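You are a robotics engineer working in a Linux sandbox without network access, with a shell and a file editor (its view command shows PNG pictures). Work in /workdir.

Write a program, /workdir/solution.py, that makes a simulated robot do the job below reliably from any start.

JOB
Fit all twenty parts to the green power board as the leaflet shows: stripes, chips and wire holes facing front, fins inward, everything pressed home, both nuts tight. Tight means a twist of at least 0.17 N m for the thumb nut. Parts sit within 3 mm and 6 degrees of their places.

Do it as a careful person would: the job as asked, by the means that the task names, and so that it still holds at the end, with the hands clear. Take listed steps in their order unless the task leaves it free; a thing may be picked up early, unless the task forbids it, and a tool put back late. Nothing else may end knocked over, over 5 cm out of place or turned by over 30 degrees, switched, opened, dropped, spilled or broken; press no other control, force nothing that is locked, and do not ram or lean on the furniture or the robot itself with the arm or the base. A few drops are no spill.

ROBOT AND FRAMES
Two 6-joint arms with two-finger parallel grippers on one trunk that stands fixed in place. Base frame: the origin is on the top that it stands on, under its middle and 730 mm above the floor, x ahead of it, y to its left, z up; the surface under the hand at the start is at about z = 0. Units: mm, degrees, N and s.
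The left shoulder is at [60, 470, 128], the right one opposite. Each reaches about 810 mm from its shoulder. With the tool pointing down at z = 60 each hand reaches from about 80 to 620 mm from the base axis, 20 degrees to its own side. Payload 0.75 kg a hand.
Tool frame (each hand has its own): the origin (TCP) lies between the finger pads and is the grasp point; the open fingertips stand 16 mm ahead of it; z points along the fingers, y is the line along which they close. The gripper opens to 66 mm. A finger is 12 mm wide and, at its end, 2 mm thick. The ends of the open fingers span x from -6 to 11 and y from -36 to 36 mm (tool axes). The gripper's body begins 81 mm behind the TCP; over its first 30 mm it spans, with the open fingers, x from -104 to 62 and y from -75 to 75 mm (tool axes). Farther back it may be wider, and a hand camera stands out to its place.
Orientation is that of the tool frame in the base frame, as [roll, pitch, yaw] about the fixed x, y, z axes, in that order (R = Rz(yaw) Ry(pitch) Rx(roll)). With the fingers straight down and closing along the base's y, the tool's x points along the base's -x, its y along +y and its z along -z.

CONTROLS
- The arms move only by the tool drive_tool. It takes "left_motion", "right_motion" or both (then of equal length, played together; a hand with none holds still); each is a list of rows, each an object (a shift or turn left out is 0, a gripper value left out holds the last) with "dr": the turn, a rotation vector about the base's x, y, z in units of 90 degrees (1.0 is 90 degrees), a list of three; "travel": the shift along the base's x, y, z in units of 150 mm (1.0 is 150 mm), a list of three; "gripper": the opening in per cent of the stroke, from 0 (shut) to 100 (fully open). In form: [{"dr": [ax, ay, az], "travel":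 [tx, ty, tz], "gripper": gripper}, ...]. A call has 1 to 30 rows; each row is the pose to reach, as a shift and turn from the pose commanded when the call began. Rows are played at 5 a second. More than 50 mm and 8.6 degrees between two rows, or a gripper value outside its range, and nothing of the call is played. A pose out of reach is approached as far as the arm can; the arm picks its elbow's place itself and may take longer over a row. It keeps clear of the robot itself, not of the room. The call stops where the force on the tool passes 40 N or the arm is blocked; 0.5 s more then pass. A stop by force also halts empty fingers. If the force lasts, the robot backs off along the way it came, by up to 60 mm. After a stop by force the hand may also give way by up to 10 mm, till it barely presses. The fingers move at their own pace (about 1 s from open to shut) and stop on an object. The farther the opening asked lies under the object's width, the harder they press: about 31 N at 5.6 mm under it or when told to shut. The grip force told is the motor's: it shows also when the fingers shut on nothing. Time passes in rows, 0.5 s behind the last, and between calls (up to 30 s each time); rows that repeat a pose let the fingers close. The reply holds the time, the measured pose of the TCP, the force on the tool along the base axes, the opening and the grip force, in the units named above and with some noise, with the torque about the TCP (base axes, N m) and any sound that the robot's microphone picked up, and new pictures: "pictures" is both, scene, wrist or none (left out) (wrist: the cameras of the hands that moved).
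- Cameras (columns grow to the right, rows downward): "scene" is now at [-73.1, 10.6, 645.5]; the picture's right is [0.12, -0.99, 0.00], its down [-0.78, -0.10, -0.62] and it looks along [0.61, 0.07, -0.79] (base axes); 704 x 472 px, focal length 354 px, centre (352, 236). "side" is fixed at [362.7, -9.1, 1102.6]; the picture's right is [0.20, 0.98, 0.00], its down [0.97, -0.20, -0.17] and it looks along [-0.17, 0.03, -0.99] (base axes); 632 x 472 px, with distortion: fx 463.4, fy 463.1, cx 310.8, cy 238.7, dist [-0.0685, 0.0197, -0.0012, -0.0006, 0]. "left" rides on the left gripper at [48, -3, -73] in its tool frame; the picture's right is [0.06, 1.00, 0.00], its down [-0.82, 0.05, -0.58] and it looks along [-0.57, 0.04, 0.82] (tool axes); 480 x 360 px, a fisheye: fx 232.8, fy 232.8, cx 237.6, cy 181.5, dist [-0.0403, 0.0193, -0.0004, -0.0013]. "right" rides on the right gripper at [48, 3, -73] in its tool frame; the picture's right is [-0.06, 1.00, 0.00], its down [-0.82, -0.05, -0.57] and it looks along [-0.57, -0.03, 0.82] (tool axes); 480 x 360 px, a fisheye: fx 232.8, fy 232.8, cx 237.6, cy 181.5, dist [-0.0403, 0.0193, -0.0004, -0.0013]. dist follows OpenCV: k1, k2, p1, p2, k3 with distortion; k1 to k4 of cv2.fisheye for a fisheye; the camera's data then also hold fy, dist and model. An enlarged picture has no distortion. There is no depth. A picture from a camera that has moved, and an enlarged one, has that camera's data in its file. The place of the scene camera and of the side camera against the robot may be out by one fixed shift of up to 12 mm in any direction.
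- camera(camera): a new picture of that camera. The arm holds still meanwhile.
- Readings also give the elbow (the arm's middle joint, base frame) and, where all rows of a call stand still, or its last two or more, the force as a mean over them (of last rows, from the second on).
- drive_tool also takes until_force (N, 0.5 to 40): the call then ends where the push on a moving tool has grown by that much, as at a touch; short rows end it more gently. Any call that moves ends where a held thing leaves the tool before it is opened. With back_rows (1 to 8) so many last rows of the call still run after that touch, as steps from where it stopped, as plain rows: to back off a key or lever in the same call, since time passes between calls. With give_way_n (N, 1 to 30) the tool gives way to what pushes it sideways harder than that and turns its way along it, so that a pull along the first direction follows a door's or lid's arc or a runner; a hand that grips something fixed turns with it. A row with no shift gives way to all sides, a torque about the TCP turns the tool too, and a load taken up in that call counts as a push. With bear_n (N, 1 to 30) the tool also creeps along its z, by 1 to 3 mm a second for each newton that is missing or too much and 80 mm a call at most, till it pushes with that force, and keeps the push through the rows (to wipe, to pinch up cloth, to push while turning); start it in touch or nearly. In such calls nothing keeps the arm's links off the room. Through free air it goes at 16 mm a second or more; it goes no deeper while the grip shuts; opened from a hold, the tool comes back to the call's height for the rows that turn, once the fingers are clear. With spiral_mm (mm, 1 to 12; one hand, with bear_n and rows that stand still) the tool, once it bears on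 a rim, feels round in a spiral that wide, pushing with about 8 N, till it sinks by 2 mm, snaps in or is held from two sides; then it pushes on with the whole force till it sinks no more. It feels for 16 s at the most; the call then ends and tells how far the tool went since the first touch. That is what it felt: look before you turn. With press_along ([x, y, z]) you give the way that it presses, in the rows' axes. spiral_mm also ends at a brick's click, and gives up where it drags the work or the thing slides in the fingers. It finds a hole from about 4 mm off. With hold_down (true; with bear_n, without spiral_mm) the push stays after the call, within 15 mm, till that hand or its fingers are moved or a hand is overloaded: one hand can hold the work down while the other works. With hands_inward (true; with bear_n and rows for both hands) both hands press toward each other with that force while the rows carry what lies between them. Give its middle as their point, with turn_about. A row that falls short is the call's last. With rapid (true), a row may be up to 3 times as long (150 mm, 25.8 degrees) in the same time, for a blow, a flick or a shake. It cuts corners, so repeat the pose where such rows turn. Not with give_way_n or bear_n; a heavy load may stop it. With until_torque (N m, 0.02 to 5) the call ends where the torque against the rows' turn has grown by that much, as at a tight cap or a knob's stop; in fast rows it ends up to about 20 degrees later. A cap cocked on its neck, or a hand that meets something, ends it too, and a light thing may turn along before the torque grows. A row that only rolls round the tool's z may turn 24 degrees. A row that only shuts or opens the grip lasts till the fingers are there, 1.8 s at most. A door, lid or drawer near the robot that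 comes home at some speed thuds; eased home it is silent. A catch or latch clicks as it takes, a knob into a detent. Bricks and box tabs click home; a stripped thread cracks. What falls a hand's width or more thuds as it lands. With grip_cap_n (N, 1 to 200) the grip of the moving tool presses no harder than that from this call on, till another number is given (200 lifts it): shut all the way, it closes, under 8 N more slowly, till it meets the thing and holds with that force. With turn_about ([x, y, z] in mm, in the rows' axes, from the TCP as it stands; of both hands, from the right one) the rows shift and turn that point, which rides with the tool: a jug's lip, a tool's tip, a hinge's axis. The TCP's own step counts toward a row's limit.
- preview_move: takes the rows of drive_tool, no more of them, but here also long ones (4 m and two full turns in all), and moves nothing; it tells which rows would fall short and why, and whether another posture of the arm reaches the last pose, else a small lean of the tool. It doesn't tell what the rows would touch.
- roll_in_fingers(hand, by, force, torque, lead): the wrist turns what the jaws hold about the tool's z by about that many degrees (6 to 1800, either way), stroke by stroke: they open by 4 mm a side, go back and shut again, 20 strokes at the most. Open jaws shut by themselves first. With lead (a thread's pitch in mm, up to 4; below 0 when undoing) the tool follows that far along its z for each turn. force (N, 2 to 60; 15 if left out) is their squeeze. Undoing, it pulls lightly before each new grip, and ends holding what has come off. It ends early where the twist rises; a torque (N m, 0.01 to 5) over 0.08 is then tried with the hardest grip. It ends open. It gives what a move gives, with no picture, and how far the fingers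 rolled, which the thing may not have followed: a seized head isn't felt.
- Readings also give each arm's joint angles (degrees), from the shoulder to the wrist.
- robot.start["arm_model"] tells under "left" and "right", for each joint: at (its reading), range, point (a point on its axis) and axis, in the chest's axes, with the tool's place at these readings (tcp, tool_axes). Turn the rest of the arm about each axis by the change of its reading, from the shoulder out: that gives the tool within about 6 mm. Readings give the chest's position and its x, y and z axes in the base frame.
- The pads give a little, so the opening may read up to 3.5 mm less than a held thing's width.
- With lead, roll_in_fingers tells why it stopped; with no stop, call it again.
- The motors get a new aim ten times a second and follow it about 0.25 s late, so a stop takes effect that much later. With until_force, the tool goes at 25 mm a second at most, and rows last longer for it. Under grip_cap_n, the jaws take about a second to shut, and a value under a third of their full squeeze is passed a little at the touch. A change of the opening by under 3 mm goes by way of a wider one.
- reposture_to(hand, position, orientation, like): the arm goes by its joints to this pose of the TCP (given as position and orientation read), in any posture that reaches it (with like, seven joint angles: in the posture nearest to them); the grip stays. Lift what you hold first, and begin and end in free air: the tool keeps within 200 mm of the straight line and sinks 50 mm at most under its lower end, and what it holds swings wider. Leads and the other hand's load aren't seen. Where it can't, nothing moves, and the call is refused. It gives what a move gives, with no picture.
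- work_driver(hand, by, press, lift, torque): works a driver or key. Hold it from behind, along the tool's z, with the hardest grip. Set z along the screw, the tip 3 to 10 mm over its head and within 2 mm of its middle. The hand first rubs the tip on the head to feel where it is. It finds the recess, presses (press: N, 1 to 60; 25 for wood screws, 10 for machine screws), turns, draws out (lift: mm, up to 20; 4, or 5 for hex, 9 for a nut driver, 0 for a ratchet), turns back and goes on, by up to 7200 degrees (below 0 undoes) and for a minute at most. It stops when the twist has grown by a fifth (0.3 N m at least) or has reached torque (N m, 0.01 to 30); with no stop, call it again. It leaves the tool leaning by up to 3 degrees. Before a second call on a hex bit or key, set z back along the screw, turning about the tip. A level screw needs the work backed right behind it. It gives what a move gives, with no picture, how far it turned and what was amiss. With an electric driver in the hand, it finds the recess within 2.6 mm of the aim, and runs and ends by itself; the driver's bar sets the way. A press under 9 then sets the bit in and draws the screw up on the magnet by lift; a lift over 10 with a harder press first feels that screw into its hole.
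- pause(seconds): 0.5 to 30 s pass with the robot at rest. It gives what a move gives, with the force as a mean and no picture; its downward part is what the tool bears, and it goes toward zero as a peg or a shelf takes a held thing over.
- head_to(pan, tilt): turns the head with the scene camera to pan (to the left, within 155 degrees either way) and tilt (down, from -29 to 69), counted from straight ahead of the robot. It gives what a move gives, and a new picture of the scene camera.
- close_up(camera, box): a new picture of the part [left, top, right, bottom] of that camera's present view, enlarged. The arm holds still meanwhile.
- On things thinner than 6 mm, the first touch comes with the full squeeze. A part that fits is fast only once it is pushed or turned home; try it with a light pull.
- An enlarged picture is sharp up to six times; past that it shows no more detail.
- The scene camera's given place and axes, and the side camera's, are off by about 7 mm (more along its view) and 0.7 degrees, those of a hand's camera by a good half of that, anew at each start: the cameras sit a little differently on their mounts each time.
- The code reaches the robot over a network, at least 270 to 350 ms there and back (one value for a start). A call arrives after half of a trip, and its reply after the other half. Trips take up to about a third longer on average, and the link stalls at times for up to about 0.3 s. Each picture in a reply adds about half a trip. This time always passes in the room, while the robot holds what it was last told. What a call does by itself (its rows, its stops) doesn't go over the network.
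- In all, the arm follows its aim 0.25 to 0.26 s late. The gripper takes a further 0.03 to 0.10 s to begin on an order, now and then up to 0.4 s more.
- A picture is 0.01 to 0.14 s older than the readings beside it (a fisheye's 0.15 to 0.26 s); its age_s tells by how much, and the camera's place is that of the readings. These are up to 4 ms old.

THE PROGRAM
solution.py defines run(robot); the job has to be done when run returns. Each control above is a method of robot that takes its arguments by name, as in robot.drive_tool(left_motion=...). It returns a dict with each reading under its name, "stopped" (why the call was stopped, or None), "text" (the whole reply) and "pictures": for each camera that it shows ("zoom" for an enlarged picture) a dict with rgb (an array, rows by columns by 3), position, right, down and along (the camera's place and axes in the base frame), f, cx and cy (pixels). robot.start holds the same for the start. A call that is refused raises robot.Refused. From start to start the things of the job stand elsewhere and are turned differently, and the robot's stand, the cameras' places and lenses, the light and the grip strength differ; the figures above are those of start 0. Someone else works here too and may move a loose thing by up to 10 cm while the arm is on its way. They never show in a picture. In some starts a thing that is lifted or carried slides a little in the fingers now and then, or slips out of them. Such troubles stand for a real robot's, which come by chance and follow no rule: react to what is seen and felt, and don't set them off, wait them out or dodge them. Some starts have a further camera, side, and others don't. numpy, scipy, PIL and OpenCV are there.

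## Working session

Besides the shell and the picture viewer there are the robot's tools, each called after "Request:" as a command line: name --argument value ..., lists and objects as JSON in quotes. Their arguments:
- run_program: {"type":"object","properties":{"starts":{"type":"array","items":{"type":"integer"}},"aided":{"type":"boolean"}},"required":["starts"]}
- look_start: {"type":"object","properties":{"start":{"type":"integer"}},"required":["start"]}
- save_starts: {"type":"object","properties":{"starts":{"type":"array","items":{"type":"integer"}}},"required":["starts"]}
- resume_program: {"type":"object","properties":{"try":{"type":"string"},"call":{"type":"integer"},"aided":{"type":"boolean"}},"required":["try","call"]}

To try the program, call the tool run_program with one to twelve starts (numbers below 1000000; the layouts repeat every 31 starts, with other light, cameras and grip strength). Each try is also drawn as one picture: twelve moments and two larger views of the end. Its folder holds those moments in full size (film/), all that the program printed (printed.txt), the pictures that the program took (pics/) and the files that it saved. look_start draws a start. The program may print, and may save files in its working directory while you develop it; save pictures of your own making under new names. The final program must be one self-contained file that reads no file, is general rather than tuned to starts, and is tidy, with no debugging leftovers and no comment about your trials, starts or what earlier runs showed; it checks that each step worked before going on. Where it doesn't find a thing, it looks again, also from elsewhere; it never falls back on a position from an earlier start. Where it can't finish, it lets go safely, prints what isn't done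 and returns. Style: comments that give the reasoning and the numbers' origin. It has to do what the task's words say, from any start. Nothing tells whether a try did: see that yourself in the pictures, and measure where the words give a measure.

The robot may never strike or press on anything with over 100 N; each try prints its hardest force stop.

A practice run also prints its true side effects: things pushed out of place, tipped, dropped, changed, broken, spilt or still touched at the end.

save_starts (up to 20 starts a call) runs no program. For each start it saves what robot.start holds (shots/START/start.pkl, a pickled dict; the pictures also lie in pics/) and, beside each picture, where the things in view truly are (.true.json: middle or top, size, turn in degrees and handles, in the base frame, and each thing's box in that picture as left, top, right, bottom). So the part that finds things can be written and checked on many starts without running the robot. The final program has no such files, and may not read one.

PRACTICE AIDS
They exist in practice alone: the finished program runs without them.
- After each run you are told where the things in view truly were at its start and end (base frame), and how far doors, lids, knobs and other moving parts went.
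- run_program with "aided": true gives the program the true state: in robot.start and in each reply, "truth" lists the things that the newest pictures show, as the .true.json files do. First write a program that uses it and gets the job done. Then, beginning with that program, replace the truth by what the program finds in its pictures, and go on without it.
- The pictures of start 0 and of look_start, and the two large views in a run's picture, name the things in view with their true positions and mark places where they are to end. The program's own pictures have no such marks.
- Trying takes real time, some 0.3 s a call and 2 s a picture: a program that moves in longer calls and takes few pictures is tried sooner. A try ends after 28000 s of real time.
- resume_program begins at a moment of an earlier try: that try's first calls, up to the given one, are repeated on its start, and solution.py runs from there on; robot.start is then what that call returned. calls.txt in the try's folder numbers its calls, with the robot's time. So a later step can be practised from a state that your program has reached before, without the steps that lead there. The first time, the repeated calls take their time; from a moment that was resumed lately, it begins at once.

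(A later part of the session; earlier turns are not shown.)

```bash
cd /workdir && cat src/c_models.py src/e_kit.py && cat dev/params.json | head -c 3000
```

```text
# ------------------------------------------------------------------------------------------------
# The kit. Sizes were measured from enlarged pictures taken from several sides. The board's frame
# lies in the middle of its top face, x to the back and y to the left. A part's frame lies in the
# middle of the face that it stands on, and is parallel to the board's once the part is fitted.
# ------------------------------------------------------------------------------------------------

GREEN, FOAM, TABLE = (40, 92, 58), (105, 140, 168), (68, 108, 94)
WHITE, BLACK, HOLE, STEEL = (200, 205, 205), (36, 36, 40), (12, 12, 14), (145, 152, 165)
YELLOW, BLUE, NAVY, RED = (185, 165, 35), (35, 75, 160), (38, 46, 85), (150, 42, 48)
LIME, BROWN, BRASS, COPPER = (48, 140, 70), (128, 64, 40), (120, 100, 25), (150, 95, 50)


def relay():
    return [box(P('relay.x', 10), P('relay.y', 15), (0, P('relay.h', 22)), BLACK, P('relay.b', 1))]


def film_capacitor():
    return [box(P('film.x', 7.5), P('film.y', 16), (0, P('film.h', 25)), YELLOW, P('film.b', 1))]


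def large_transformer():
    top = P('lT.h', 44)
    return [box(P('lT.bx', 20), P('lT.by', 20), (0, P('lT.bh', 4)), BLACK, P('lT.bb', 0.6)),
            box(P('lT.x', 9), P('lT.y', 26.7), (P('lT.z', 4), top - 0.2), BLACK, P('lT.b', 1)),
            box(P('lT.tx', 6), P('lT.ty', 27), (4, top), YELLOW, 0.2),
            box(P('lT.cx', 22), P('lT.cy', 18), (P('lT.c0', 11), P('lT.c1', 36)), YELLOW, P('lT.cb', 4))]


def small_transformer():
    top = P('sT.h', 25)
    return [box(P('sT.bx', 12.5), P('sT.by', 11), (0, P('sT.bh', 3)), BLACK, P('sT.bb', 0.6)),
            box(P('sT.x', 5.5), P('sT.y', 13.2), (P('sT.z', 3), top - 0.2), BLACK, P('sT.b', 1)),
            box(P('sT.tx', 3.5), P('sT.ty', 13.5), (3, top), BLUE, 0.2),
            box(P('sT.cx', 12), P('sT.cy', 9), (P('sT.c0', 7), P('sT.c1', 20)), BLUE, P('sT.cb', 2.5))]


def choke():
    r, w, b, inner = P('chk.r', 17.8), P('chk.w', 9), P('chk.b', 1.5), P('chk.i', 7)
    loop = [(r, w - b), (r - b, w), (inner + b, w), (inner, w - b)]
    wire = Solid([(x, j * P('chk.t', 0.7), k * z) for x, z in loop for j in (-1, 1) for k in (-1, 1)], COPPER)
    ring = [wire.moved(pose(yaw=P('chk.a', 0) * 3 + k * 360 / NW)) for k in range(NW)]
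    ring.append(turned([(P('chk.cr', 16.3), k * P('chk.cw', 7.5)) for k in (-1, 1)], (60, 115, 75), traced=False))
    return [box(P('chk.bx', 10), P('chk.by', 16), (0, P('chk.bh', 3)), WHITE, P('chk.bb', 0.6)),
            *[s.moved(pose(0, 0, P('chk.z', 21), pitch=90)) for s in ring]]


NW = 22


def striped_capacitor():
    r, h, b, s = P('cap.r', 15), P('cap.h', 45), P('cap.b', 1.2), P('cap.s', 26)
    stripe = [(r + 0.1, P('cap.s0', 3)), (r + 0.1, h - b), (r - b + 0.1, h + 0.05)]
    return [turned([(r, 0), (r, h - b), (r - b, h)], NAVY),
            turned(stripe, WHITE, start=180 - s, end=180 + s, sides=8),
            flat(np.vstack([arc(r - b + 0.1, h + 0.05, 180 - s, 180 + s, 8), [(-1, 0, h + 0.05)]]), WHITE),
            disc(0, 0, h + 0.06, P('cap.d', 11.5), (170, 174, 184), 2)]


def heat_sink():
    """Fins towards -x; the two transistors sit on the back."""
    y, h, back = P('hs.y', 45), P('hs.h', 42), P('hs.back', 12)
    return [box((P('hs.front', -12), back), y, (h - 1.2, h), STEEL, 0.3),
            box((-12, back), y, (0, h - 1.3), STEEL, traced=False),
            *[box((back, P('hs.tx', 16.5)), (k * P('hs.t0', 14), k * P('hs.t1', 30)), (P('hs.tz0', 10), P('hs.tz1', 31)),
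                  BLACK, 0.6) for k in (-1, 1)]]


def fan():
    side = P('fan.w', 7.5)
    hubs = [disc(0, 0, side, P('fan.hub', 8), WHITE).moved(pose(0, 0, 25, roll=r)) for r in (-90, 90)]
    return [box(P('fan.x', 25), side, (0, P('fan.h', 50)), BLACK), *hubs]


def clamp_bar():
    h = P('bar.h', 9)
    return [box(P('bar.x', 20), P('bar.y', 46), (0, h), BROWN),
            *[disc(0, k * P('bar.hy', 30), h, P('bar.hr', 3), HOLE) for k in (-1, 1)]]


def thumb_nut():
    r, h, b = P('nut.r', 11.2), P('nut.h', 16), P('nut.b', 0.6)
    return [turned([(r, P('nut.z', 6)), (r, h - b), (r - b, h)], BLACK),
            turned([(P('nut.n', 6), 0), (P('nut.n', 6), 6)], BLACK, traced=False),
            disc(0, 0, h, P('nut.hole', 3), HOLE)]


def fuse():
    """Its frame lies in the middle of its axis."""
    r, end, cap = P('fuse.r', 5.1), P('fuse.l', 19), P('fuse.c', 10.5)
    caps = [turned([(r, k * cap), (r, k * (end - 0.6)), (r - 0.6, k * end)], STEEL, traced=False) for k in (-1, 1)]
    tube = turned([(P('fuse.t', 4.9), -cap), (P('fuse.t', 4.9), cap)], (200, 195, 175))
    return [s.moved(pose(roll=90)) for s in (tube, *caps)]


def terminal_block():
    x, h = P('term.x', 7), P('term.h', 16)
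    wires = [patch(0, k * P('term.p', 7.6), x, P('term.wh', 3), P('term.ww', 2.5), HOLE).moved(pose(0, 0, P('term.wz', 6), pitch=-90))
             for k in (-1, 0, 1)]
    screws = [disc(P('term.sx', 0), k * P('term.p', 7.6), h + P('term.sz', 0.3), P('term.sr', 2.3), STEEL) for k in (-1, 0, 1)]
    return [box(x, P('term.y', 12.5), (0, h), LIME, P('term.b', 0.8)), *wires, *screws]


def blue_card():
    t = P('card.t', 0.8)
    return [box(t, P('blue.y', 25), (0, P('blue.h', 30)), BLUE, 0.2),
            box((P('card.cx', -3.3), -t), (P('blue.c0', -6), P('blue.c1', 14)), (P('blue.cz0', 12), P('blue.cz1', 20)), BLACK, 0.5)]


def red_card():
    t = P('card.t', 0.8)
    return [box(t, P('red.y', 19), (0, P('red.h', 30)), RED, 0.2),
            box((P('card.cx', -3.3), -t), (P('red.c0', -5), P('red.c1', 11)), (P('red.cz0', 12), P('red.cz1', 20)), BLACK, 0.5)]


def board():
    solids = [box(P('pcb.x', 100), P('pcb.y', 140), (-1.6, 0), GREEN),
              box(106, 146, (-10, -2), (60, 62, 68), traced=False),
              box(118, 158, (-20, -10), (105, 112, 125), traced=False)]
    line = P('pcb.line', 0.3)

    def pads(x, y, places):
        for dx, dy in places:
            solids.extend([disc(x + dx, y + dy, 0, P('pcb.ring', 3), (165, 170, 170), 3), disc(x + dx, y + dy, 0, P('pcb.hole', 1.55), HOLE, 4)])

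    def printed(x, y, half_x, half_y, places):
        solids.extend([patch(x, y, 0, half_x + line, half_y + line, WHITE), patch(x, y, 0, half_x - line, half_y - line, GREEN, 2)])
        pads(x, y, places)

    for y in (115, 73, 31, -11):
        r = P('pcb.capr', 16)
        solids += [disc(-70, y, 0, r + line, WHITE),
                   flat(arc(r - line, 0, -P('pcb.capa', 125), P('pcb.capa', 125), 32) + (-70, y, 0), GREEN, 2)]
        pads(-70, y, [(-5, 0), (5, 0)])
    for y in (100, 42):
        printed(-22, y, P('pcb.fx', 8.5), P('pcb.fy', 17), [(0, -13.5), (0, 13.5)])
    for x in (26, 74):
        printed(x, 60, P('pcb.hx', 13), P('pcb.hy', 46), [(0, -36), (0, 36)])
    printed(-12, -16, P('pcb.sx', 13.5), P('pcb.sy', 14.5), itertools.product((-10, 10), (-8, 8)))
    printed(62, -36, P('pcb.lx', 23), P('pcb.ly', 28), itertools.product((-17, 17), (-15, 15)))
    printed(74, -109, P('pcb.cx', 12), P('pcb.cy', 19), [(0, -12), (0, 12)])
    printed(28, -109, P('pcb.rx', 11), P('pcb.ry', 16), [(6, 11), (-6, 11), (0, -11)])
    for y in (P('post.y0', 30), P('post.y1', 90)):
        r, h, s, top = P('post.r', 4), P('post.h', 40), P('post.s', 2.5), P('post.top', 62)
        solids += [s.moved(pose(P('post.x', 50), y)) for s in (
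            turned([(r, 0), (r, h)], BRASS, sides=6), turned([(s, h), (s, top - s), (0.7 * s, top - 0.3 * s), (0.1, top)], WHITE, sides=16))]
    for k in (-1, 1):
        x0, x1, x2, y0, y1, h = P('g.x0', 18), P('g.x1', 25.5), P('g.x2', 28.5), P('g.y0', 8), P('g.y1', 11), P('g.h', 14)
        walls = [box((k * x1, k * x2), y1, (0, h), WHITE, P('g.b', 0.7))]
        walls += [box((k * x0, k * x1), (j * y0, j * y1), (0, h), WHITE, P('g.b', 0.7)) for j in (-1, 1)]
        solids += [s.moved(pose(P('g.x', 50), P('g.y', 124))) for s in walls]

    def socket(x, y, half_x, half_y, height, wall_x, wall_y, colour):
        solids.extend([box((x - half_x, x + half_x), (y - half_y, y + half_y), (0, height), colour),
                       patch(x, y, height, half_x - wall_x, half_y - wall_y, np.array(colour) * 0.4)])

    socket(P('sb.x', -14), P('sb.y', -100), P('s.hx', 5), P('sb.hy', 26), P('s.h', 8), P('s.wx', 3.5), P('s.wy', 4), WHITE)
    socket(P('sr.x', -47), P('sr.y', -94), P('s.hx', 5), P('sr.hy', 20), P('s.h', 8), P('s.wx', 3.5), P('s.wy', 4), WHITE)
    socket(P('st.x', -79), P('st.y', -118), P('st.hx', 8), P('st.hy', 13), P('st.h', 9), P('st.wx', 3), P('st.wy', 3), LIME)
    for k in (-1, 1):
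        y0, y1, h = P('cl.y0', 11.5), P('cl.y1', 17.5), P('cl.h', 13)
        clip = [box((j * P('cl.x0', 5.3), j * P('cl.x1', 7.3)), (k * y0, k * y1), (0, h), BRASS, 0.4) for j in (-1, 1)]
        clip += [box(6, (k * y0, k * y1), (0, P('cl.z', 3)), BRASS),
                 box(P('cl.sx', 3), (k * P('cl.s0', 19.6), k * P('cl.s1', 21.6)), (0, P('cl.sh', 10)), BRASS, 0.4)]
        solids += [s.moved(pose(P('cl.x', -79), P('cl.y', -65))) for s in clip]
    for k in (-1, 1):
        solids.append(box(11, (k * 136, k * 158), (-10, P('knob.h', 12)), RED, traced=False))
    return solids


def finger():
    """The finger on the tool's +y side with the grip shut: a wedge that meets the other at its tip."""
    tip = [(P('f.near', 7.3), 0, 16), (P('f.far', -2.4), 0, 16)]
    root = [(x, y, -25) for x in (P('f.nx', 16), P('f.fx', -16.5)) for y in (P('f.ny', 4), P('f.oy', 18))]
    knuckle = turned([(12, 6.5), (12, 28)], BLACK, traced=False, sides=16).moved(pose(13.5, 0, -49, roll=-90))
    shank = Solid([(x, y, z) for x, y0, z in ((16.5, 3.3, -24), (-17, 3.3, -24), (21, 6, -60), (-30, 6, -55), (21, 6, -80), (-21, 6, -80))
                   for y in (y0, 20 if z > -30 else 36)], BLACK, traced=False)
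    return [Solid(tip + root, BLACK), knuckle, shank]


def finger_pair(opening):
    right = finger()
    left = [s.moved(np.diag([1, -1, 1, 1.0])) for s in right]
    return [s.moved(pose(y=opening / 2)) for s in right] + [s.moved(pose(y=-opening / 2)) for s in left]


def mat(half_x, half_y):
    """Its frame lies in the middle of the foam's top face."""
    return [box(half_x, half_y, (P('mat.z', -10), 0), FOAM), box(half_x, half_y, (-14, P('mat.z', -10)), BLACK, traced=False)]
# ------------------------------------------------------------------------------------------------
# The twenty parts, in the leaflet's order
# ------------------------------------------------------------------------------------------------

BOARD_HEIGHT, MAT_HEIGHT = 22.0, 14.0          # top faces of the board and of the foam, over the table


class Trouble(Exception):
    """A step didn't work."""


class Part:
    """One part and how it is handled.

    rest    its pose on its mat, as the kit is packed
    place   its pose on the board
    turn    the hand's turn about the part's z: at 0 the fingers close along the part's y
    lean    how far the hand leans towards its camera, which gains reach
    height  where on the part the fingertips grip, and `width` how wide it is there
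    travel  how far it goes down from the first touch to its place
    """

    def __init__(self, name, solids, side, rest, place, turn, lean, height, width, travel):
        self.name, self.shape, self.side, self.rest, self.place = name, Shape(solids), side, rest, place
        self.width, self.travel = width, travel
        self.grip = pose(z=height, yaw=turn) @ pose(pitch=-lean) @ DOWN @ inv(TIPS)
        self.T, self.state = None, 'loose'


def kit():
    caps = [(-95.3, 0, -11), (-31.4, 180, 31), (32.3, 90, 73), (96.1, 0, 115)]
    return [
        Part('relay', relay(), 'right', pose(-78, -81), pose(28, -109), 0, 0, 7, 30, 6),
        Part('small transformer', small_transformer(), 'right', pose(-12, -84.5), pose(-12, -16), 0, 22, 11, 27, 6),
        Part('right film capacitor', film_capacitor(), 'left', pose(-37, 25.5), pose(-22, 42), 0, 0, 8, 32, 6),
        Part('left film capacitor', film_capacitor(), 'left', pose(-37, 94.6), pose(-22, 100), 0, 0, 8, 32, 6),
        Part('terminal block', terminal_block(), 'right', pose(-78, -4), pose(-80, -118, 10), 0, 0, 4, 24, 8),
        Part('fuse', fuse(), 'right', pose(-78, 77, 12), pose(-82, -64, 9.2), 90, 0, -4, 9.6, 8),
        Part('ring choke', choke(), 'right', pose(66, -52, yaw=-90), pose(74, -109), 90, 22, 24, 18, 6),
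        Part('large transformer', large_transformer(), 'right', pose(66, 36), pose(62, -36), 90, 28, 23, 41.5, 6),
        Part('fan', fan(), 'left', pose(93, -71, yaw=-90), pose(50, 125), 0, 0, 32, 15, 17.5),
        Part('rear heat sink', heat_sink(), 'left', pose(21.2, 65.5), pose(74, 60), -90, 0, 22, 24, 6),
        Part('front heat sink', heat_sink(), 'left', pose(21.2, -65.5), pose(26, 60, yaw=180), 90, 0, 22, 24, 6),
        Part('clamp bar', clamp_bar(), 'left', pose(93, 50), pose(50, 60, 42), -90, 0, 2.5, 40, 20.5),
        Part('right thumb nut', thumb_nut(), 'left', pose(-37, -99), pose(50, 30, 51), -45, 0, 7, 23, 11.5),
        Part('left thumb nut', thumb_nut(), 'left', pose(-37, -39), pose(50, 90, 51), -45, 0, 7, 23, 11.5),
        *[Part(f'striped capacitor {k + 1}', striped_capacitor(), 'left', pose(-98, y, yaw=yaw), pose(-70, to), -90, 0, 24, 30, 6)
          for k, (y, yaw, to) in enumerate(caps)],
        Part('red card', red_card(), 'right', pose(-14, -12.2, yaw=180), pose(-47, -94, 10), -90, 0, 28, 1.7, 8),
        Part('blue card', blue_card(), 'right', pose(-10.4, 72.2), pose(-14, -100, 10), 90, 0, 28, 1.7, 8),
    ]
{
"at.barx": 93.056,
"at.bary": 49.971,
"at.bluex": -10.439,
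"at.bluey": 72.262,
"at.cap1x": -97.782,
"at.cap1y": 96.141,
"at.cap2x": -97.729,
"at.cap2y": 32.269,
"at.cap3x": -97.762,
"at.cap3y": -31.442,
"at.cap4x": -97.844,
"at.cap4y": -95.26,
"at.chkx": 66.081,
"at.chky": -52.034,
"at.fanx": 93.015,
"at.fany": -71.014,
"at.film1x": -36.807,
"at.film1y": 94.637,
"at.film2x": -36.807,
"at.film2y": 25.531,
"at.fusex": -78.061,
"at.fusey": 77.089,
"at.fusez": 12.0,
"at.hs1x": 21.205,
"at.hs1y": 65.504,
"at.hs2x": 21.325,
"at.hs2y": -65.452,
"at.lTx": 66.071,
"at.lTy": 35.972,
"at.nut1x": -36.75,
"at.nut1y": -38.948,
"at.nut2x": -36.735,
"at.nut2y": -98.946,
"at.redx": -14.342,
"at.redy": -12.213,
"at.relayx": -78.01,
"at.relayy": -81.047,
"at.sTx": -11.968,
"at.sTy": -84.539,
"at.termx": -78.09,
"at.termy": -3.951,
"bar.h": 9.0,
"bar.hr": 3.0,
"bar.hy": 30.0,
"blue.c0": -6.256,
"blue.c1": 14.092,
"blue.cz0": 17.504,
"blue.cz1": 25.696,
"blue.h": 36.33,
"blue.y": 25.809,
"cap.b": 1.2,
"cap.d": 11.0,
"cap.h": 44.5,
"cap.r": 15.0,
"cap.s": 27.5,
"cap.s0": 3.0,
"card.cx": -4.06,
"card.t": 0.872,
"chk.a": 2.689,
"chk.b": 1.896,
"chk.bb": 0.6,
"chk.bh": 3.919,
"chk.bx": 10.92,
"chk.by": 17.962,
"chk.cr": 16.3,
"chk.cw": 7.5,
"chk.i": 6.994,
"chk.r": 17.985,
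"chk.t": 0.6,
"chk.w": 8.879,
"chk.z": 21.905,
"cl.h": 12.0,
"cl.s0": 20.1,
"cl.s1": 22.0,
"cl.sh": 10.0,
"cl.sx": 2.9,
"cl.x": -82.0,
"cl.x0": 5.4,
"cl.x1": 7.4,
"cl.y": -64.0,
"cl.y0": 11.7,
"cl.y1": 17.3,
"cl.z": 4.0,
"f.far": -2.65,
"f.fx": -16.417,
"f.near": 7.888,
"f.nx": 15.3,
"f.ny": 3.629,
"f.oy": 19.673,
"fan.h": 50.0,
"fan.hub": 9.0,
"fan.w": 7.5,
"film.h": 25.0,
"fuse.c": 10.5,
"fuse.l": 19.0,
"fuse.r": 5.15,
"fuse.t": 4.8,
"g.b": 0.0,
"g.h": 17.4,
"g.x": 50.0,
"g.x0": 19.2,
"g.x1": 25.7,
"g.x2": 28.7,
"g.y": 125.0,
"g.y0": 8.2,
"g.y1": 11.0,
"hs.back": 12.0,
"hs.front": -12.0,
"hs.h": 41.6,
"hs.t0": 14.0,
"hs.t1": 30.0,
"hs.tx": 17.0,
"hs.tz0": 12.0,
"hs.tz1": 33.8,
"hs.y": 45.0,
"lT.b": 1.0,
"lT.bb": 0.6,
"lT.bh": 5.012,
"lT.bx": 22.028,
"lT.by": 21.527,
"lT.c0": 8.819,
"lT.c1": 38.942,
"lT.cb": 5.0,
"lT.cx": 20.725,
"lT.cy": 17.879,
"lT.h": 44.05,
"lT.tx": 7.007,
"lT.ty": 27.11,
"lT.x": 10.669,
"lT.y": 27.107,
"lT.z": 4.865,
"mat.Lx": 125.035,
"mat.Ly": 122.526,
"mat.Rx": 100.05,
"mat.Ry": 110.045,
"mat.z": -10.197,
"nut.h": 15.8,
"nut.hole": 2.9,
"nut.r": 11.5,
"nut.z": 5.5,
"pcb.capa": 127.0,
"pcb.capr": 15.8,
"pcb.cx": 11.8,
"pcb.cy": 18.8,
"pcb.fx": 8.3,
"pcb.fy": 16.8,
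"pcb.hole": 1.35,
"pcb.hx": 12.8,
"pcb.hy": 45.8,
"pcb.line": 0.4,
"pcb.lx": 22.8,
"pcb.ly": 27.8,
"pcb.ring": 3.0,
"pcb.rx": 10.8,
"pcb.ry": 15.8,
"pcb.sx": 13.3,
"pcb.sy": 14.3,
"pcb.x": 100.0,
"pcb.y": 140.0,
"post.h": 39.0,
"post.r": 4.2,
"post.s": 2.5,
"post.top": 62.5,
"post.x": 50.0,
"post.y0": 30.0,
"post.y1": 90.0,
"red.c0": -4.864,
"red.c1": 10.841,
"red.cz0": 17.301,
"red.cz1": 25.48,
"red.h": 36.314,
"red.y": 19.823,
"relay.b": 1.0,
"relay.h": 22.0,
"relay.x": 10.0,
"relay.y": 15.0,
"s.h": 10.0,
"s.hx": 
```

```bash
cd /workdir && cat src/d_arm.py src/z_dbg.py build.py
```

```text
# ------------------------------------------------------------------------------------------------
# One arm. Its readings lie up to 25 mm and 7 degrees from the truth, but steadily so: the hand's
# camera measures the difference, and it is kept as an error of the joint angles.
# ------------------------------------------------------------------------------------------------

JOINTS = [0, 1, 3, 4, 5, 6]                    # the third of the seven readings never moves
DOWN = pose(yaw=180, roll=180)                 # fingers down, closing along y, camera in front
TIPS = pose(2.5, 0, 16)                        # the middle between the fingertips, in the tool frame
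FULL_OPENING = 66.0
WIDE = (80, 10, 400, 330)                      # the part of a hand's picture that looks past the fingers
# Friction lets each joint rest anywhere within about this angle of its aim. The signs are those
# with which the joints' shaking moves the hand least.
STICKING = np.array([0.27, 0.7, -0.5, 0.35, 0.45, 0.35])


class Link:
    """The robot, with its newest readings."""

    def __init__(self, robot):
        self.robot, self.reading = robot, robot.start

    def call(self, name, **arguments):
        reply = getattr(self.robot, name)(**arguments)
        if 'left_position' in reply:
            self.reading = reply
        dbg_call(name, arguments, reply)  #DBG
        return reply

    def close_up(self, camera, pixels, size, least):
        """An enlarged picture that holds the pixels, at least `least` wide."""
        middle = (pixels.min(0) + pixels.max(0)) / 2
        half = np.minimum(np.maximum(np.ptp(pixels, axis=0), least), size) / 2
        middle = np.clip(middle, half, size - half)
        frame = [int(round(v)) for v in np.r_[middle - half, middle + half]]
        return self.call('close_up', camera=camera, box=frame)['pictures']['zoom']


@functools.lru_cache(maxsize=64)
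def fingers(opening):
    return Shape(finger_pair(opening))


class Arm:
    def __init__(self, link, side):
        self.link, self.side = link, side
        start = link.reading
        model, chest = start['arm_model'][side], np.array(start['chest position'])
        self.rest, self.limits = np.array(model['at'])[JOINTS], np.array(model['range'])[JOINTS]
        self.points, self.axes = np.array(model['point'])[JOINTS] + chest, np.array(model['axis'])[JOINTS]
        self.axes /= norm(self.axes, axis=1)[:, None]
        self.rest_tool = pose(*(np.array(model['tcp']) + chest))
        self.rest_tool[:3, :3] = Rotation.from_matrix(np.array(model['tool_axes']).T).as_matrix()
        self.lens = {k: v for k, v in start['pictures'][side].items() if k != 'rgb'}
        self.lens_size = np.array(start['pictures'][side]['rgb'].shape[1::-1])
        self.mount = inv(self.read()) @ camera_pose(self.lens)
        self.fixes = []           # (joint angles as read, their error) of each look
        self.command = self.read()  # the pose last commanded, as far as the rows tell
        self.sag = np.zeros(6)    # read less commanded joint angles, when settled
        self.held = None          # (shape, pose in the tool frame) of what the fingers hold

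    # Kinematics

    def forward(self, q, jacobian=False):
        T, axes, points = np.eye(4), [], []
        for axis, point, angle in zip(self.axes, self.points, q - self.rest):
            axes.append(T[:3, :3] @ axis)
            points.append(apply(T, point))
            turn = step(np.r_[point, axis * angle])
            turn[:3, 3] -= turn[:3, :3] @ point
            T = T @ turn
        T = T @ self.rest_tool
        if jacobian:
            return T, np.r_[np.radians(np.cross(axes, T[:3, 3] - points)).T, np.transpose(axes)]
        return T

    def solve(self, T, q=None):
        """Joint angles for a pose, from a guess or in the usual posture; None if there are none."""
        if q is None:
            heading = np.degrees(np.arctan2(*(T[1::-1, 3] - self.points[0, 1::-1])))
            sense = np.sign(self.axes[0, 2])
            q = np.array([sense * heading, 10, 90, 0, 70, sense * wrap(heading - yaw_of(T @ DOWN))])
        for _ in range(40):
            now, jacobian = self.forward(q, True)
            miss = np.r_[T[:3, 3] - now[:3, 3], unstep(T @ inv(now))[3:]]
            if norm(miss) < 1e-3:
                return np.r_[q[:5], wrap(q[5])]
            change = np.linalg.solve(jacobian, miss)
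            q = q + change * min(1, 15 / np.abs(change).max())
        return None

    def get(self, name):
        return np.array(self.link.reading[f'{self.side}_{name}'])

    def read(self):
        return pose(*self.get('position'), *self.get('orientation')[::-1])

    def joints(self):
        q = self.get('joint angles')[JOINTS]
        exact = self.solve(self.read(), q)
        return q if exact is None else exact

    def error(self, q):
        """True less read joint angles: a smooth blend of all looks that passes through the last."""
        if not self.fixes:
            return np.zeros(6)
        seen, errors = (np.array(v) for v in zip(*self.fixes[-60:]))

        def likeness(a, b, width):
            return np.exp(-0.5 * (((a[:, None] - b) / (width * np.array([1, 1, 1, 1, 1, 2]))) ** 2).sum(2))

        weights = np.linalg.solve(4 + likeness(seen, seen, 45) + 0.1 * np.eye(len(seen)), errors)
        blend = (4 + likeness(np.array([q, seen[-1]]), seen, 45)) @ weights
        return blend[0] + (errors[-1] - blend[1]) * likeness(q[None], seen[-1:], 25)[0, 0]

    def tool(self):
        """Where the tool truly is, as far as is known."""
        q = self.joints()
        return self.forward(q + self.error(q))

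    def aim(self, T):
        """The joint readings at which the tool truly has the pose T; None if it's out of reach."""
        true = self.solve(T)
        if true is None:
            return None
        q = true - self.error(true - self.error(true))
        inside = (q > self.limits[:, 0] + 2) & (q < self.limits[:, 1] - 2)
        return q if inside.all() else None

    # Moves

    def rows(self, path):
        return [{'travel': ((T[:3, 3] - self.command[:3, 3]) / 150).tolist(),
                 'dr': (unstep(T @ inv(self.command))[3:] / 90).tolist()} for T in path]

    def drive(self, path, opening=None, **options):
        """Commands a list of poses, five a second."""
        for first in range(0, len(path), 20):
            rows = self.rows(path[first:first + 20])
            if opening is not None:
                rows[0]['gripper'] = float(np.clip(100 * opening / FULL_OPENING, 0, 100))
            reply = self.link.call('drive_tool', **{self.side + '_motion': rows}, **options)
            self.command = path[first + len(rows) - 1]
            DBG.data.append((self.side, self.command, self.joints(), self.solve(self.command, self.joints()), self.forward(self.joints(), True)[1], np.r_[self.link.reading.get(self.side + '_mean force', self.get('force')), self.get('ft_torque')], options, DBG.n))  #DBG
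            if reply['stopped'] or 'bear_n' in options or any('out of reach' in key for key in reply):
                self.command = self.forward(self.joints() - self.sag)
                break
        return reply

    def line(self, q1, pace):
        """Poses on a straight way from the last command to the one with the joint angles q1."""
        here, goal = self.command, self.forward(q1)
        q0 = self.solve(here, self.joints())
        # The hand turns as its joints would, which keeps the wrist from winding past its stop.
        turns = [self.forward(q0 + s * (q1 - q0)) for s in np.linspace(0, 1, 9)]
        angle = 8 * max(norm(unstep(b @ inv(a))[3:]) for a, b in zip(turns, turns[1:]))
        count = int(np.ceil(1.3 * max(norm(goal[:3, 3] - here[:3, 3]) / pace, angle / 8, 0.1)))
        path = []
        for t in np.arange(1, count + 1) / count:
            s = 0.5 * t + 0.5 * t * t * (3 - 2 * t)
            path.append(self.forward(q0 + s * (q1 - q0)))
            path[-1][:3, 3] = here[:3, 3] + s * (goal[:3, 3] - here[:3, 3])
        return path

    def move(self, T, opening=None, settle=False, pace=45.0, **options):
        """Goes to the true pose T. To settle, a fading shake brings each joint to the middle of its play."""
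        wanted = self.aim(T)
        if wanted is None:
            raise Trouble('out of reach')
        q = wanted - self.sag
        path = self.line(q, pace)
        if settle:
            path += [self.forward(q + STICKING * size * (-1) ** k) for k, size in enumerate(np.linspace(3, 0.8, 10))]
        reply = self.drive(path + [self.forward(q)] * (2 if settle else 1), opening, **options)
        if settle:
            self.sag = self.joints() - q
            note('  sag', self.sag, 'miss', unstep(inv(T) @ self.tool()))  #DBG
        return reply

    def grip(self, opening, **options):
        return self.drive([self.command] * 2, opening, **options)

    # Looks

    def view(self, points=None):
        """A picture of the hand's camera: a wide one, or an enlarged one of points in the tool frame."""
        if points is None:
            pixels = np.reshape(WIDE, (2, 2))
        else:
            p = apply(inv(self.mount), points)
            radius = np.hypot(p[:, 0], p[:, 1])[:, None] + 1e-9
            pixels = self.lens['f'] * p[:, :2] / radius * np.arctan2(radius, p[:, 2:]) + (self.lens['cx'], self.lens['cy'])
            pixels = np.clip(np.vstack([pixels - 12, pixels + 12]), WIDE[:2], WIDE[2:])
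        picture = self.link.close_up(self.side, pixels, self.lens_size, 80)
        return View(picture, self.tool() @ self.mount)

    def carried(self, tool):
        """The fingers and what they hold, for the tool at a given pose."""
        things = [(fingers(round(float(self.get('opening')))), tool)]
        return things + ([(self.held[0], tool @ self.held[1])] if self.held else [])

    def measure_mount(self):
        """The camera sits some millimetres off its stated place; the fingertips show by how much."""
        view = self.view(apply(TIPS, [(x, y, z) for x in (-15, 15) for y in (-40, 40) for z in (0, -30)]))
        view.T = self.mount
        tips = Shape(finger_pair(float(self.get('opening'))))
        fit = Fit([view], [(tips, np.eye(4))], [], self.mount, [4, 4, 5, 0.15, 0.15, 0.3])
        dbg_fit('mount', fit, view)  #DBG
        if fit.quality > 0.6:
            self.mount = inv(fit.move) @ self.mount
        return fit.quality > 0.6

    def take_bearings(self, things, pivot):
        """Looks at things whose poses are known and learns where the tool is. Gives the picture."""
        view, q = self.view(), self.joints()
        cover = self.carried(view.T @ inv(self.mount))
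        near = self.fixes and np.abs(q - self.fixes[-1][0]).max() < 15
        doubts = [[1.5, 1.5, 2, 0.7, 0.7, 0.7]] if near else []
        fit, move = None, np.eye(4)
        for doubt in doubts + ([[4, 4, 4, 1.5, 1.5, 1.5]] if self.fixes else []):
            fit = Fit([view], things, cover, pivot, doubt)
            if fit.quality > 0.65:
                break
        if not fit or fit.quality <= 0.65:
            for _, rough in find(view, things, pivot, 45, range(-9, 10, 3), 1.8, cover=cover)[:3]:
                other = Fit([view], [(shape, rough @ T) for shape, T in things], cover, rough @ pivot, [3, 3, 9, 3, 3, 2.5])
                if not fit or other.quality > fit.quality:
                    fit, move = other, rough
                if fit.quality > 0.65:
                    break
        dbg_fit('bearings', fit, view, unstep(inv(pivot) @ fit.move @ move @ pivot))  #DBG
        if fit.quality < 0.5 or fit.count < 60:
            return None
        view.T = inv(fit.move @ move) @ view.T
        true = self.solve(view.T @ inv(self.mount), q)
        if true is None:
            return None
        self.fixes.append((q, wrap(true - q)))
        return view
import pickle as _pk, time as _tm
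from PIL import Image as _Im, ImageDraw as _Dr
np.set_printoptions(precision=2, suppress=True, linewidth=200)
class DBG:
    data = []; n = 0; pics = 0; t = 0.0; save = True; log = open('log.txt', 'w')
def note(*a):
    print(DBG.n, '%.0fs' % DBG.t, *a, file=DBG.log, flush=True)
def dbg_call(name, kw, r):
    DBG.n += 1; DBG.t = r.get('time_s', DBG.t)
    if name in ('close_up', 'camera', 'head_to', 'preview_move'): return
    h = kw.get('hand') or ('left' if 'left_motion' in kw else 'right')
    opts = {k: v for k, v in kw.items() if not k.endswith('_motion')}
    note('  ', name[:5], h[0], len(kw.get(h + '_motion', [])), opts or '', r[h + '_position'], 'F', r[h + '_force'], 'o', r[h + '_opening'], r[h + '_gripper_force'], r['stopped'] or '', *[f'{k}={v}' for k, v in r.items() if not k.startswith(('left_', 'right_', 'chest', 'head', 'text', 'time_s', 'stopped', 'pictures')) and 'joints allow' not in k], *([r[h + '_mean force']] if h + '_mean force' in r and 'bear_n' in kw else []))
def dbg_fit(tag, fit, view, extra=''):
    note('  fit', tag, 'q%.2f' % fit.quality, fit.count, fit.step, extra if len(extra) else '', '+-', fit.error)
    if DBG.save:
        _pk.dump(dict(T=view.T, f=view.f, centre=view.centre, traces=[(t.pixels.astype(np.float32)) for t in getattr(fit, 'traces', [])], borne=getattr(fit, 'borne', None), rgb=cv2.imencode('.jpg', view.raw[..., ::-1], [1, 93])[1]), open(f'f{DBG.n:04d}_{tag}.pkl', 'wb'))
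def dbg_state(tag, obj):
    link = obj.link; robot = link.robot; link.robot = None; pics = link.reading.get('pictures'); rd = link.reading
    link.reading = {k: v for k, v in rd.items() if k != 'pictures'}
    try: _pk.dump(obj.dump(), open(f's{DBG.n:04d}_{tag}.state', 'wb'))
    finally: link.robot = robot; link.reading = rd
"""build.py [main file] [state file]: writes solution.py (dev build keeps #DBG lines)."""
import sys, re, json, pickle, base64, zlib, os
PV=json.load(open('/workdir/dev/params.json'))
def bake(s):
    def f(m):
        v=PV.get(m.group(1),float(m.group(2))); v=round(v,2); return str(int(v)) if v==int(v) else str(v)
    return re.sub(r"P\('([\w.]+)', (-?[\d.]+)\)",f,s)
main=sys.argv[1]
parts=[open(f'/workdir/src/{n}.py').read() for n in ('a_geo','b_see','c_models','d_arm','e_kit','f_job','z_dbg')]
s=bake('\n\n'.join(parts))
if len(sys.argv)>2:
    s+='''

def restore(robot):
    import base64, zlib
    d = _pk.loads(zlib.decompress(base64.b64decode(%r)))
    job = Job.__new__(Job); job.link = Link(robot); job.parts = kit(); job.board = Shape(board())
    job.mats = {'left': Shape(mat(125, 122.5)), 'right': Shape(mat(100, 110))}
    job.__dict__.update(d['rest']); job.arms = {}; DBG.n = d['n']
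    for p, st in zip(job.parts, d['parts']): p.T, p.state = st[:2]
    for side, v in d['arms'].items():
        a = job.arms[side] = Arm.__new__(Arm); a.__dict__.update(v); a.link = job.link
        h = d['held'][side]; a.held = h and (job.parts[h[0]].shape, h[1])
    return job
''' % base64.b64encode(zlib.compress(open(sys.argv[2],'rb').read())).decode()
s+='\n\n'+open(main).read()
open('/workdir/solution.py','w').write(s)
compile(s,'solution.py','exec')
```

```bash
cd /workdir && cat src/f_job.py exp/e2.py
```

```text
# ------------------------------------------------------------------------------------------------
# The job. All poses are in one world frame: the base frame as the head's camera sees it, levelled
# on the board.
# ------------------------------------------------------------------------------------------------

CLEAR = 108.0              # height at which things cross the table; the highest part ends at 90


def raised(T, by):
    return pose(z=by) @ T


def corners(shape, T, margin=0.0):
    low, high = shape.points.min(0) - margin, shape.points.max(0) + margin
    return apply(T, list(itertools.product(*zip(low, high))))


class Job:
    def __init__(self, robot):
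        self.link = Link(robot)
        self.arms = {side: Arm(self.link, side) for side in ('left', 'right')}
        self.parts = kit()
        self.board, self.board_T = Shape(board()), None
        self.mats = {'left': Shape(mat(125, 122.5)), 'right': Shape(mat(100, 110))}
        self.mat_T = {}
        self.head = self.eye = None

    def dump(self):  #DBG
        return dict(arms={s: {k: v for k, v in a.__dict__.items() if k not in ('link', 'held')} for s, a in self.arms.items()}, held={s: a.held and ([p.shape for p in self.parts].index(a.held[0]), a.held[1]) for s, a in self.arms.items()}, parts=[(p.T, p.state) for p in self.parts], rest={k: getattr(self, k) for k in ('board_T', 'mat_T', 'head', 'eye')}, n=DBG.n)  #DBG

    # What stands where

    def on_mat(self, side, but=None):
        return [(self.mats[side], self.mat_T[side])] + [
            (p.shape, p.T) for p in self.parts if p.side == side and p.state == 'loose' and p is not but]

    def on_board(self, but=None):
        return [(self.board, self.board_T)] + [
            (p.shape.blank, p.T) for p in self.parts if p.state == 'fitted' and p is not but]

    def head_view(self, points):
        """An enlarged picture of the head's camera that holds the points."""
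        p = apply(inv(self.eye), points)
        pixels = self.head['f'] * p[:, :2] / p[:, 2:] + (self.head['cx'], self.head['cy'])
        return View(self.link.close_up('scene', pixels, self.head['size'], self.head['size'] / 6), self.eye)

    def park(self, arm):
        """Up and outward, where the arm hides neither the board nor a mat from the head."""
        self.rise(arm)
        arm.move(pose(350, 500 if arm.side == 'left' else -500, 280) @ DOWN, opening=40)

    def survey(self):
        for arm in self.arms.values():
            self.park(arm)
            if not arm.measure_mount():
                raise Trouble('fingers not seen')
        picture = self.link.call('head_to', pan=0, tilt=56)['pictures']['scene']
        self.head = {k: picture[k] for k in ('f', 'cx', 'cy')} | {'size': np.array(picture['rgb'].shape[1::-1])}
        self.eye = camera_pose(picture)

        T = self.search([(self.board, np.eye(4))], pose(340, 40, BOARD_HEIGHT), 110, range(-12, 13, 4), [3, 3, 10, 1, 1, 2])
        # The head's camera errs mostly along its view, and the board is level at a known height.
        ray = T[:3, 3] - self.eye[:3, 3]
        self.board_T = pose(*(T[:3, 3] + ray * (BOARD_HEIGHT - T[2, 3]) / ray[2]), yaw_of(T))
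        self.eye = self.board_T @ inv(T) @ self.eye
        for side, y in (('left', 385), ('right', -290)):
            packed = [p for p in self.parts if p.side == side]
            things = [(self.mats[side], np.eye(4))] + [(p.shape, p.rest) for p in packed]
            T = self.search(things, pose(330, y, MAT_HEIGHT), 140, range(-48, 49, 4), [3, 3, 0.5, 0.1, 0.1, 3])
            self.mat_T[side] = pose(*T[:2, 3], MAT_HEIGHT, yaw_of(T))
            for part in packed:
                part.T = self.mat_T[side] @ part.rest
        note('board', unstep(self.board_T), {k: unstep(v) for k, v in self.mat_T.items()})  #DBG

    def search(self, things, about, reach, yaws, doubt):
        """The pose of a group of things that stands within `reach` of the pose `about`."""
        def placed(T):
            return [(shape, T @ own) for shape, own in things]

        view = self.head_view(corners(things[0][0], about, reach) * (1, 1, 0))
        for _, move in find(view, placed(about), about, reach, yaws, 3.0)[:3]:
            T = move @ about
            close = self.head_view(np.vstack([corners(shape, own, 8) for shape, own in placed(T)]))
            fit = Fit([close], placed(T), [], T, doubt)
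            dbg_fit('search', fit, close)  #DBG
            if fit.quality > 0.55:
                return fit.move @ T
        raise Trouble('not found')

    # Getting about

    def lowest(self, arm, tool):
        return min(corners(shape, T)[:, 2].min() if k else (T @ TIPS)[2, 3] - 4
                   for k, (shape, T) in enumerate(arm.carried(tool)))

    def rise(self, arm, height=CLEAR):
        tool = arm.tool()
        short = height - self.lowest(arm, tool)
        if short > 8:
            arm.move(raised(tool, short), pace=25)

    def travel(self, arm, T, opening=None, height=CLEAR, **options):
        """Up, across and down to T."""
        self.rise(arm, height)
        short = height - self.lowest(arm, T)
        if short > 8:
            arm.move(raised(T, short), opening)
            return arm.move(T, pace=25, **options)
        return arm.move(T, opening, **options)

    def first_bearings(self, arm):
        """Looks at the board and at the mat from high enough for any error of the readings."""
        for things, T in ((self.on_board(), self.board_T @ pose(-40, 60 if arm.side == 'left' else -60)),
                          (self.on_mat(arm.side), self.mat_T[arm.side])):
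            arm.move(pose(*(T[:3, 3] + (-40, 0, 160))) @ DOWN, opening=FULL_OPENING)
            if not arm.take_bearings(things, T):
                raise Trouble('no bearings')

    def measure_part(self, arm, part, others, T, pivot, doubt):
        """Fits a part, thought to be at T, in a close picture of the hand's camera."""
        tool = arm.tool()
        view = arm.view(apply(inv(tool), corners(part.shape, T, 2)))
        fit = Fit([view], [(part.shape, T)], others + arm.carried(tool)[:1], pivot, doubt)
        dbg_fit('part', fit, view)  #DBG
        return fit

    def pick(self, part):
        arm, top = self.arms[part.side], part.shape.points[:, 2].max()
        reach_down = top - (part.grip @ TIPS)[2, 3]
        self.travel(arm, raised(part.T @ part.grip, reach_down + 22), min(part.width + 18, FULL_OPENING), settle=True)
        if not arm.take_bearings(self.on_mat(part.side), pose(*part.T[:3, 3])):
            raise Trouble('no bearings')
        fit = self.measure_part(arm, part, self.on_mat(part.side, part), part.T, part.T, [1.5, 1.5, 0.3, 0.2, 0.2, 2])
        part.T = fit.move @ part.T
        goal = part.T @ part.grip
        arm.move(goal, pace=15, settle=True)
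        note('  at grip, by readings', unstep(inv(goal) @ arm.tool()))  #DBG
        arm.take_bearings(self.on_mat(part.side), pose(*part.T[:3, 3]))
        note('  at grip, seen', unstep(inv(goal) @ arm.tool()))  #DBG
        arm.grip(0)
        note('  shut', unstep(inv(goal) @ arm.tool()))  #DBG
        off = unstep(inv(goal @ TIPS) @ arm.tool() @ TIPS) * (1, 0, 1, 0, 1, 0)
        arm.held, part.state = (part.shape, inv(part.grip @ TIPS @ step(off) @ inv(TIPS))), 'held'
        arm.move(raised(arm.tool(), 25), pace=10)
        self.measure_hold(arm, part, self.on_mat(part.side), [1.5, 0.8, 1.5, 1.5, 2, 1.5])

    def measure_hold(self, arm, part, others, doubt):
        tool = arm.tool()
        fit = self.measure_part(arm, part, others, tool @ arm.held[1], tool @ TIPS, doubt)
        arm.held = (part.shape, inv(tool) @ fit.move @ tool @ arm.held[1])
        note('  hold', unstep(inv(TIPS) @ arm.held[1] @ part.grip @ TIPS))  #DBG

    def bring(self, part):
        arm, place = self.arms[part.side], self.board_T @ part.place
        pivot = pose(*place[:2, 3], BOARD_HEIGHT)
        self.travel(arm, raised(place, part.travel + 20) @ inv(arm.held[1]), settle=True)
        arm.take_bearings(self.on_board(), pivot)
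        self.measure_hold(arm, part, self.on_board(), [1, 0.5, 1, 1, 1.5, 1])
        for _ in range(2):
            arm.move(raised(place, part.travel + 6) @ inv(arm.held[1]), pace=15, settle=True)
            note('  by readings', unstep(inv(place) @ arm.tool() @ arm.held[1]))  #DBG
            arm.take_bearings(self.on_board(), pivot)
            note('  seen', unstep(inv(place) @ arm.tool() @ arm.held[1]))  #DBG
def run(robot):
    job = Job(robot)
    job.survey()
    for a in job.arms.values():
        job.first_bearings(a); job.park(a)
    dbg_state('surveyed', job)
    part = job.parts[0]; arm = job.arms[part.side]
    if job.board_T[0, 3] < 345:
        first = True
        for lean in (-20, 0, 20):
            for r in (110, 130, 150, 170, 190, 210, 230):
                row = ''
                for psi in range(-180, 180, 30):
                    T = pose(60, -470, 20, 40) @ pose(r, 0, 0, psi) @ pose(pitch=-lean) @ DOWN @ inv(TIPS)
                    q = arm.aim(T); q = arm.solve(T)
                    if q is None or abs(q[5]) > 172: row += ' ?'; continue
                    up = arm.solve(raised(T, 120))
                    path = arm.line(up, 45)[::6] + [arm.forward(up), T]
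                    rep = job.link.call('preview_move', right_motion=arm.rows(path))
                    if first or (r == 130 and psi == 0 and lean == 0): note({k: v for k, v in rep.items() if k != 'pictures'}); first = False
                    row += ' X' if 'short' in rep['text'] else ' .'
                note(lean, r, row)
        return
    job.pick(part)
    job.bring(part)
    dbg_state('over', job)
    place = job.board_T @ part.place
    def show(t): note(t, unstep(inv(place) @ arm.tool() @ arm.held[1]))
    for h in (9, 7, 5, 3, 1, -1, -3, -6, -9, -12):
        arm.move(raised(place, h) @ inv(arm.held[1]), pace=5); show(h)
    arm.take_bearings(job.on_board(), place); job.measure_hold(arm, part, job.on_board(), [1, .5, 1, 1, 2, 1]); show('seen')
    arm.move(raised(place, -1) @ inv(arm.held[1]), pace=5); show(h)
    arm.grip(45); T = arm.tool() @ arm.held[1]; arm.held = None
    arm.move(raised(arm.tool(), 35), pace=15)
    arm.take_bearings(job.on_board() + [(part.shape.blank, place)], place)
    fit = job.measure_part(arm, part, job.on_board(), place, place, [1, 1, 2, 2, 2, 2])
    _pk.dump(DBG.data, open('data.pkl', 'wb'))
```

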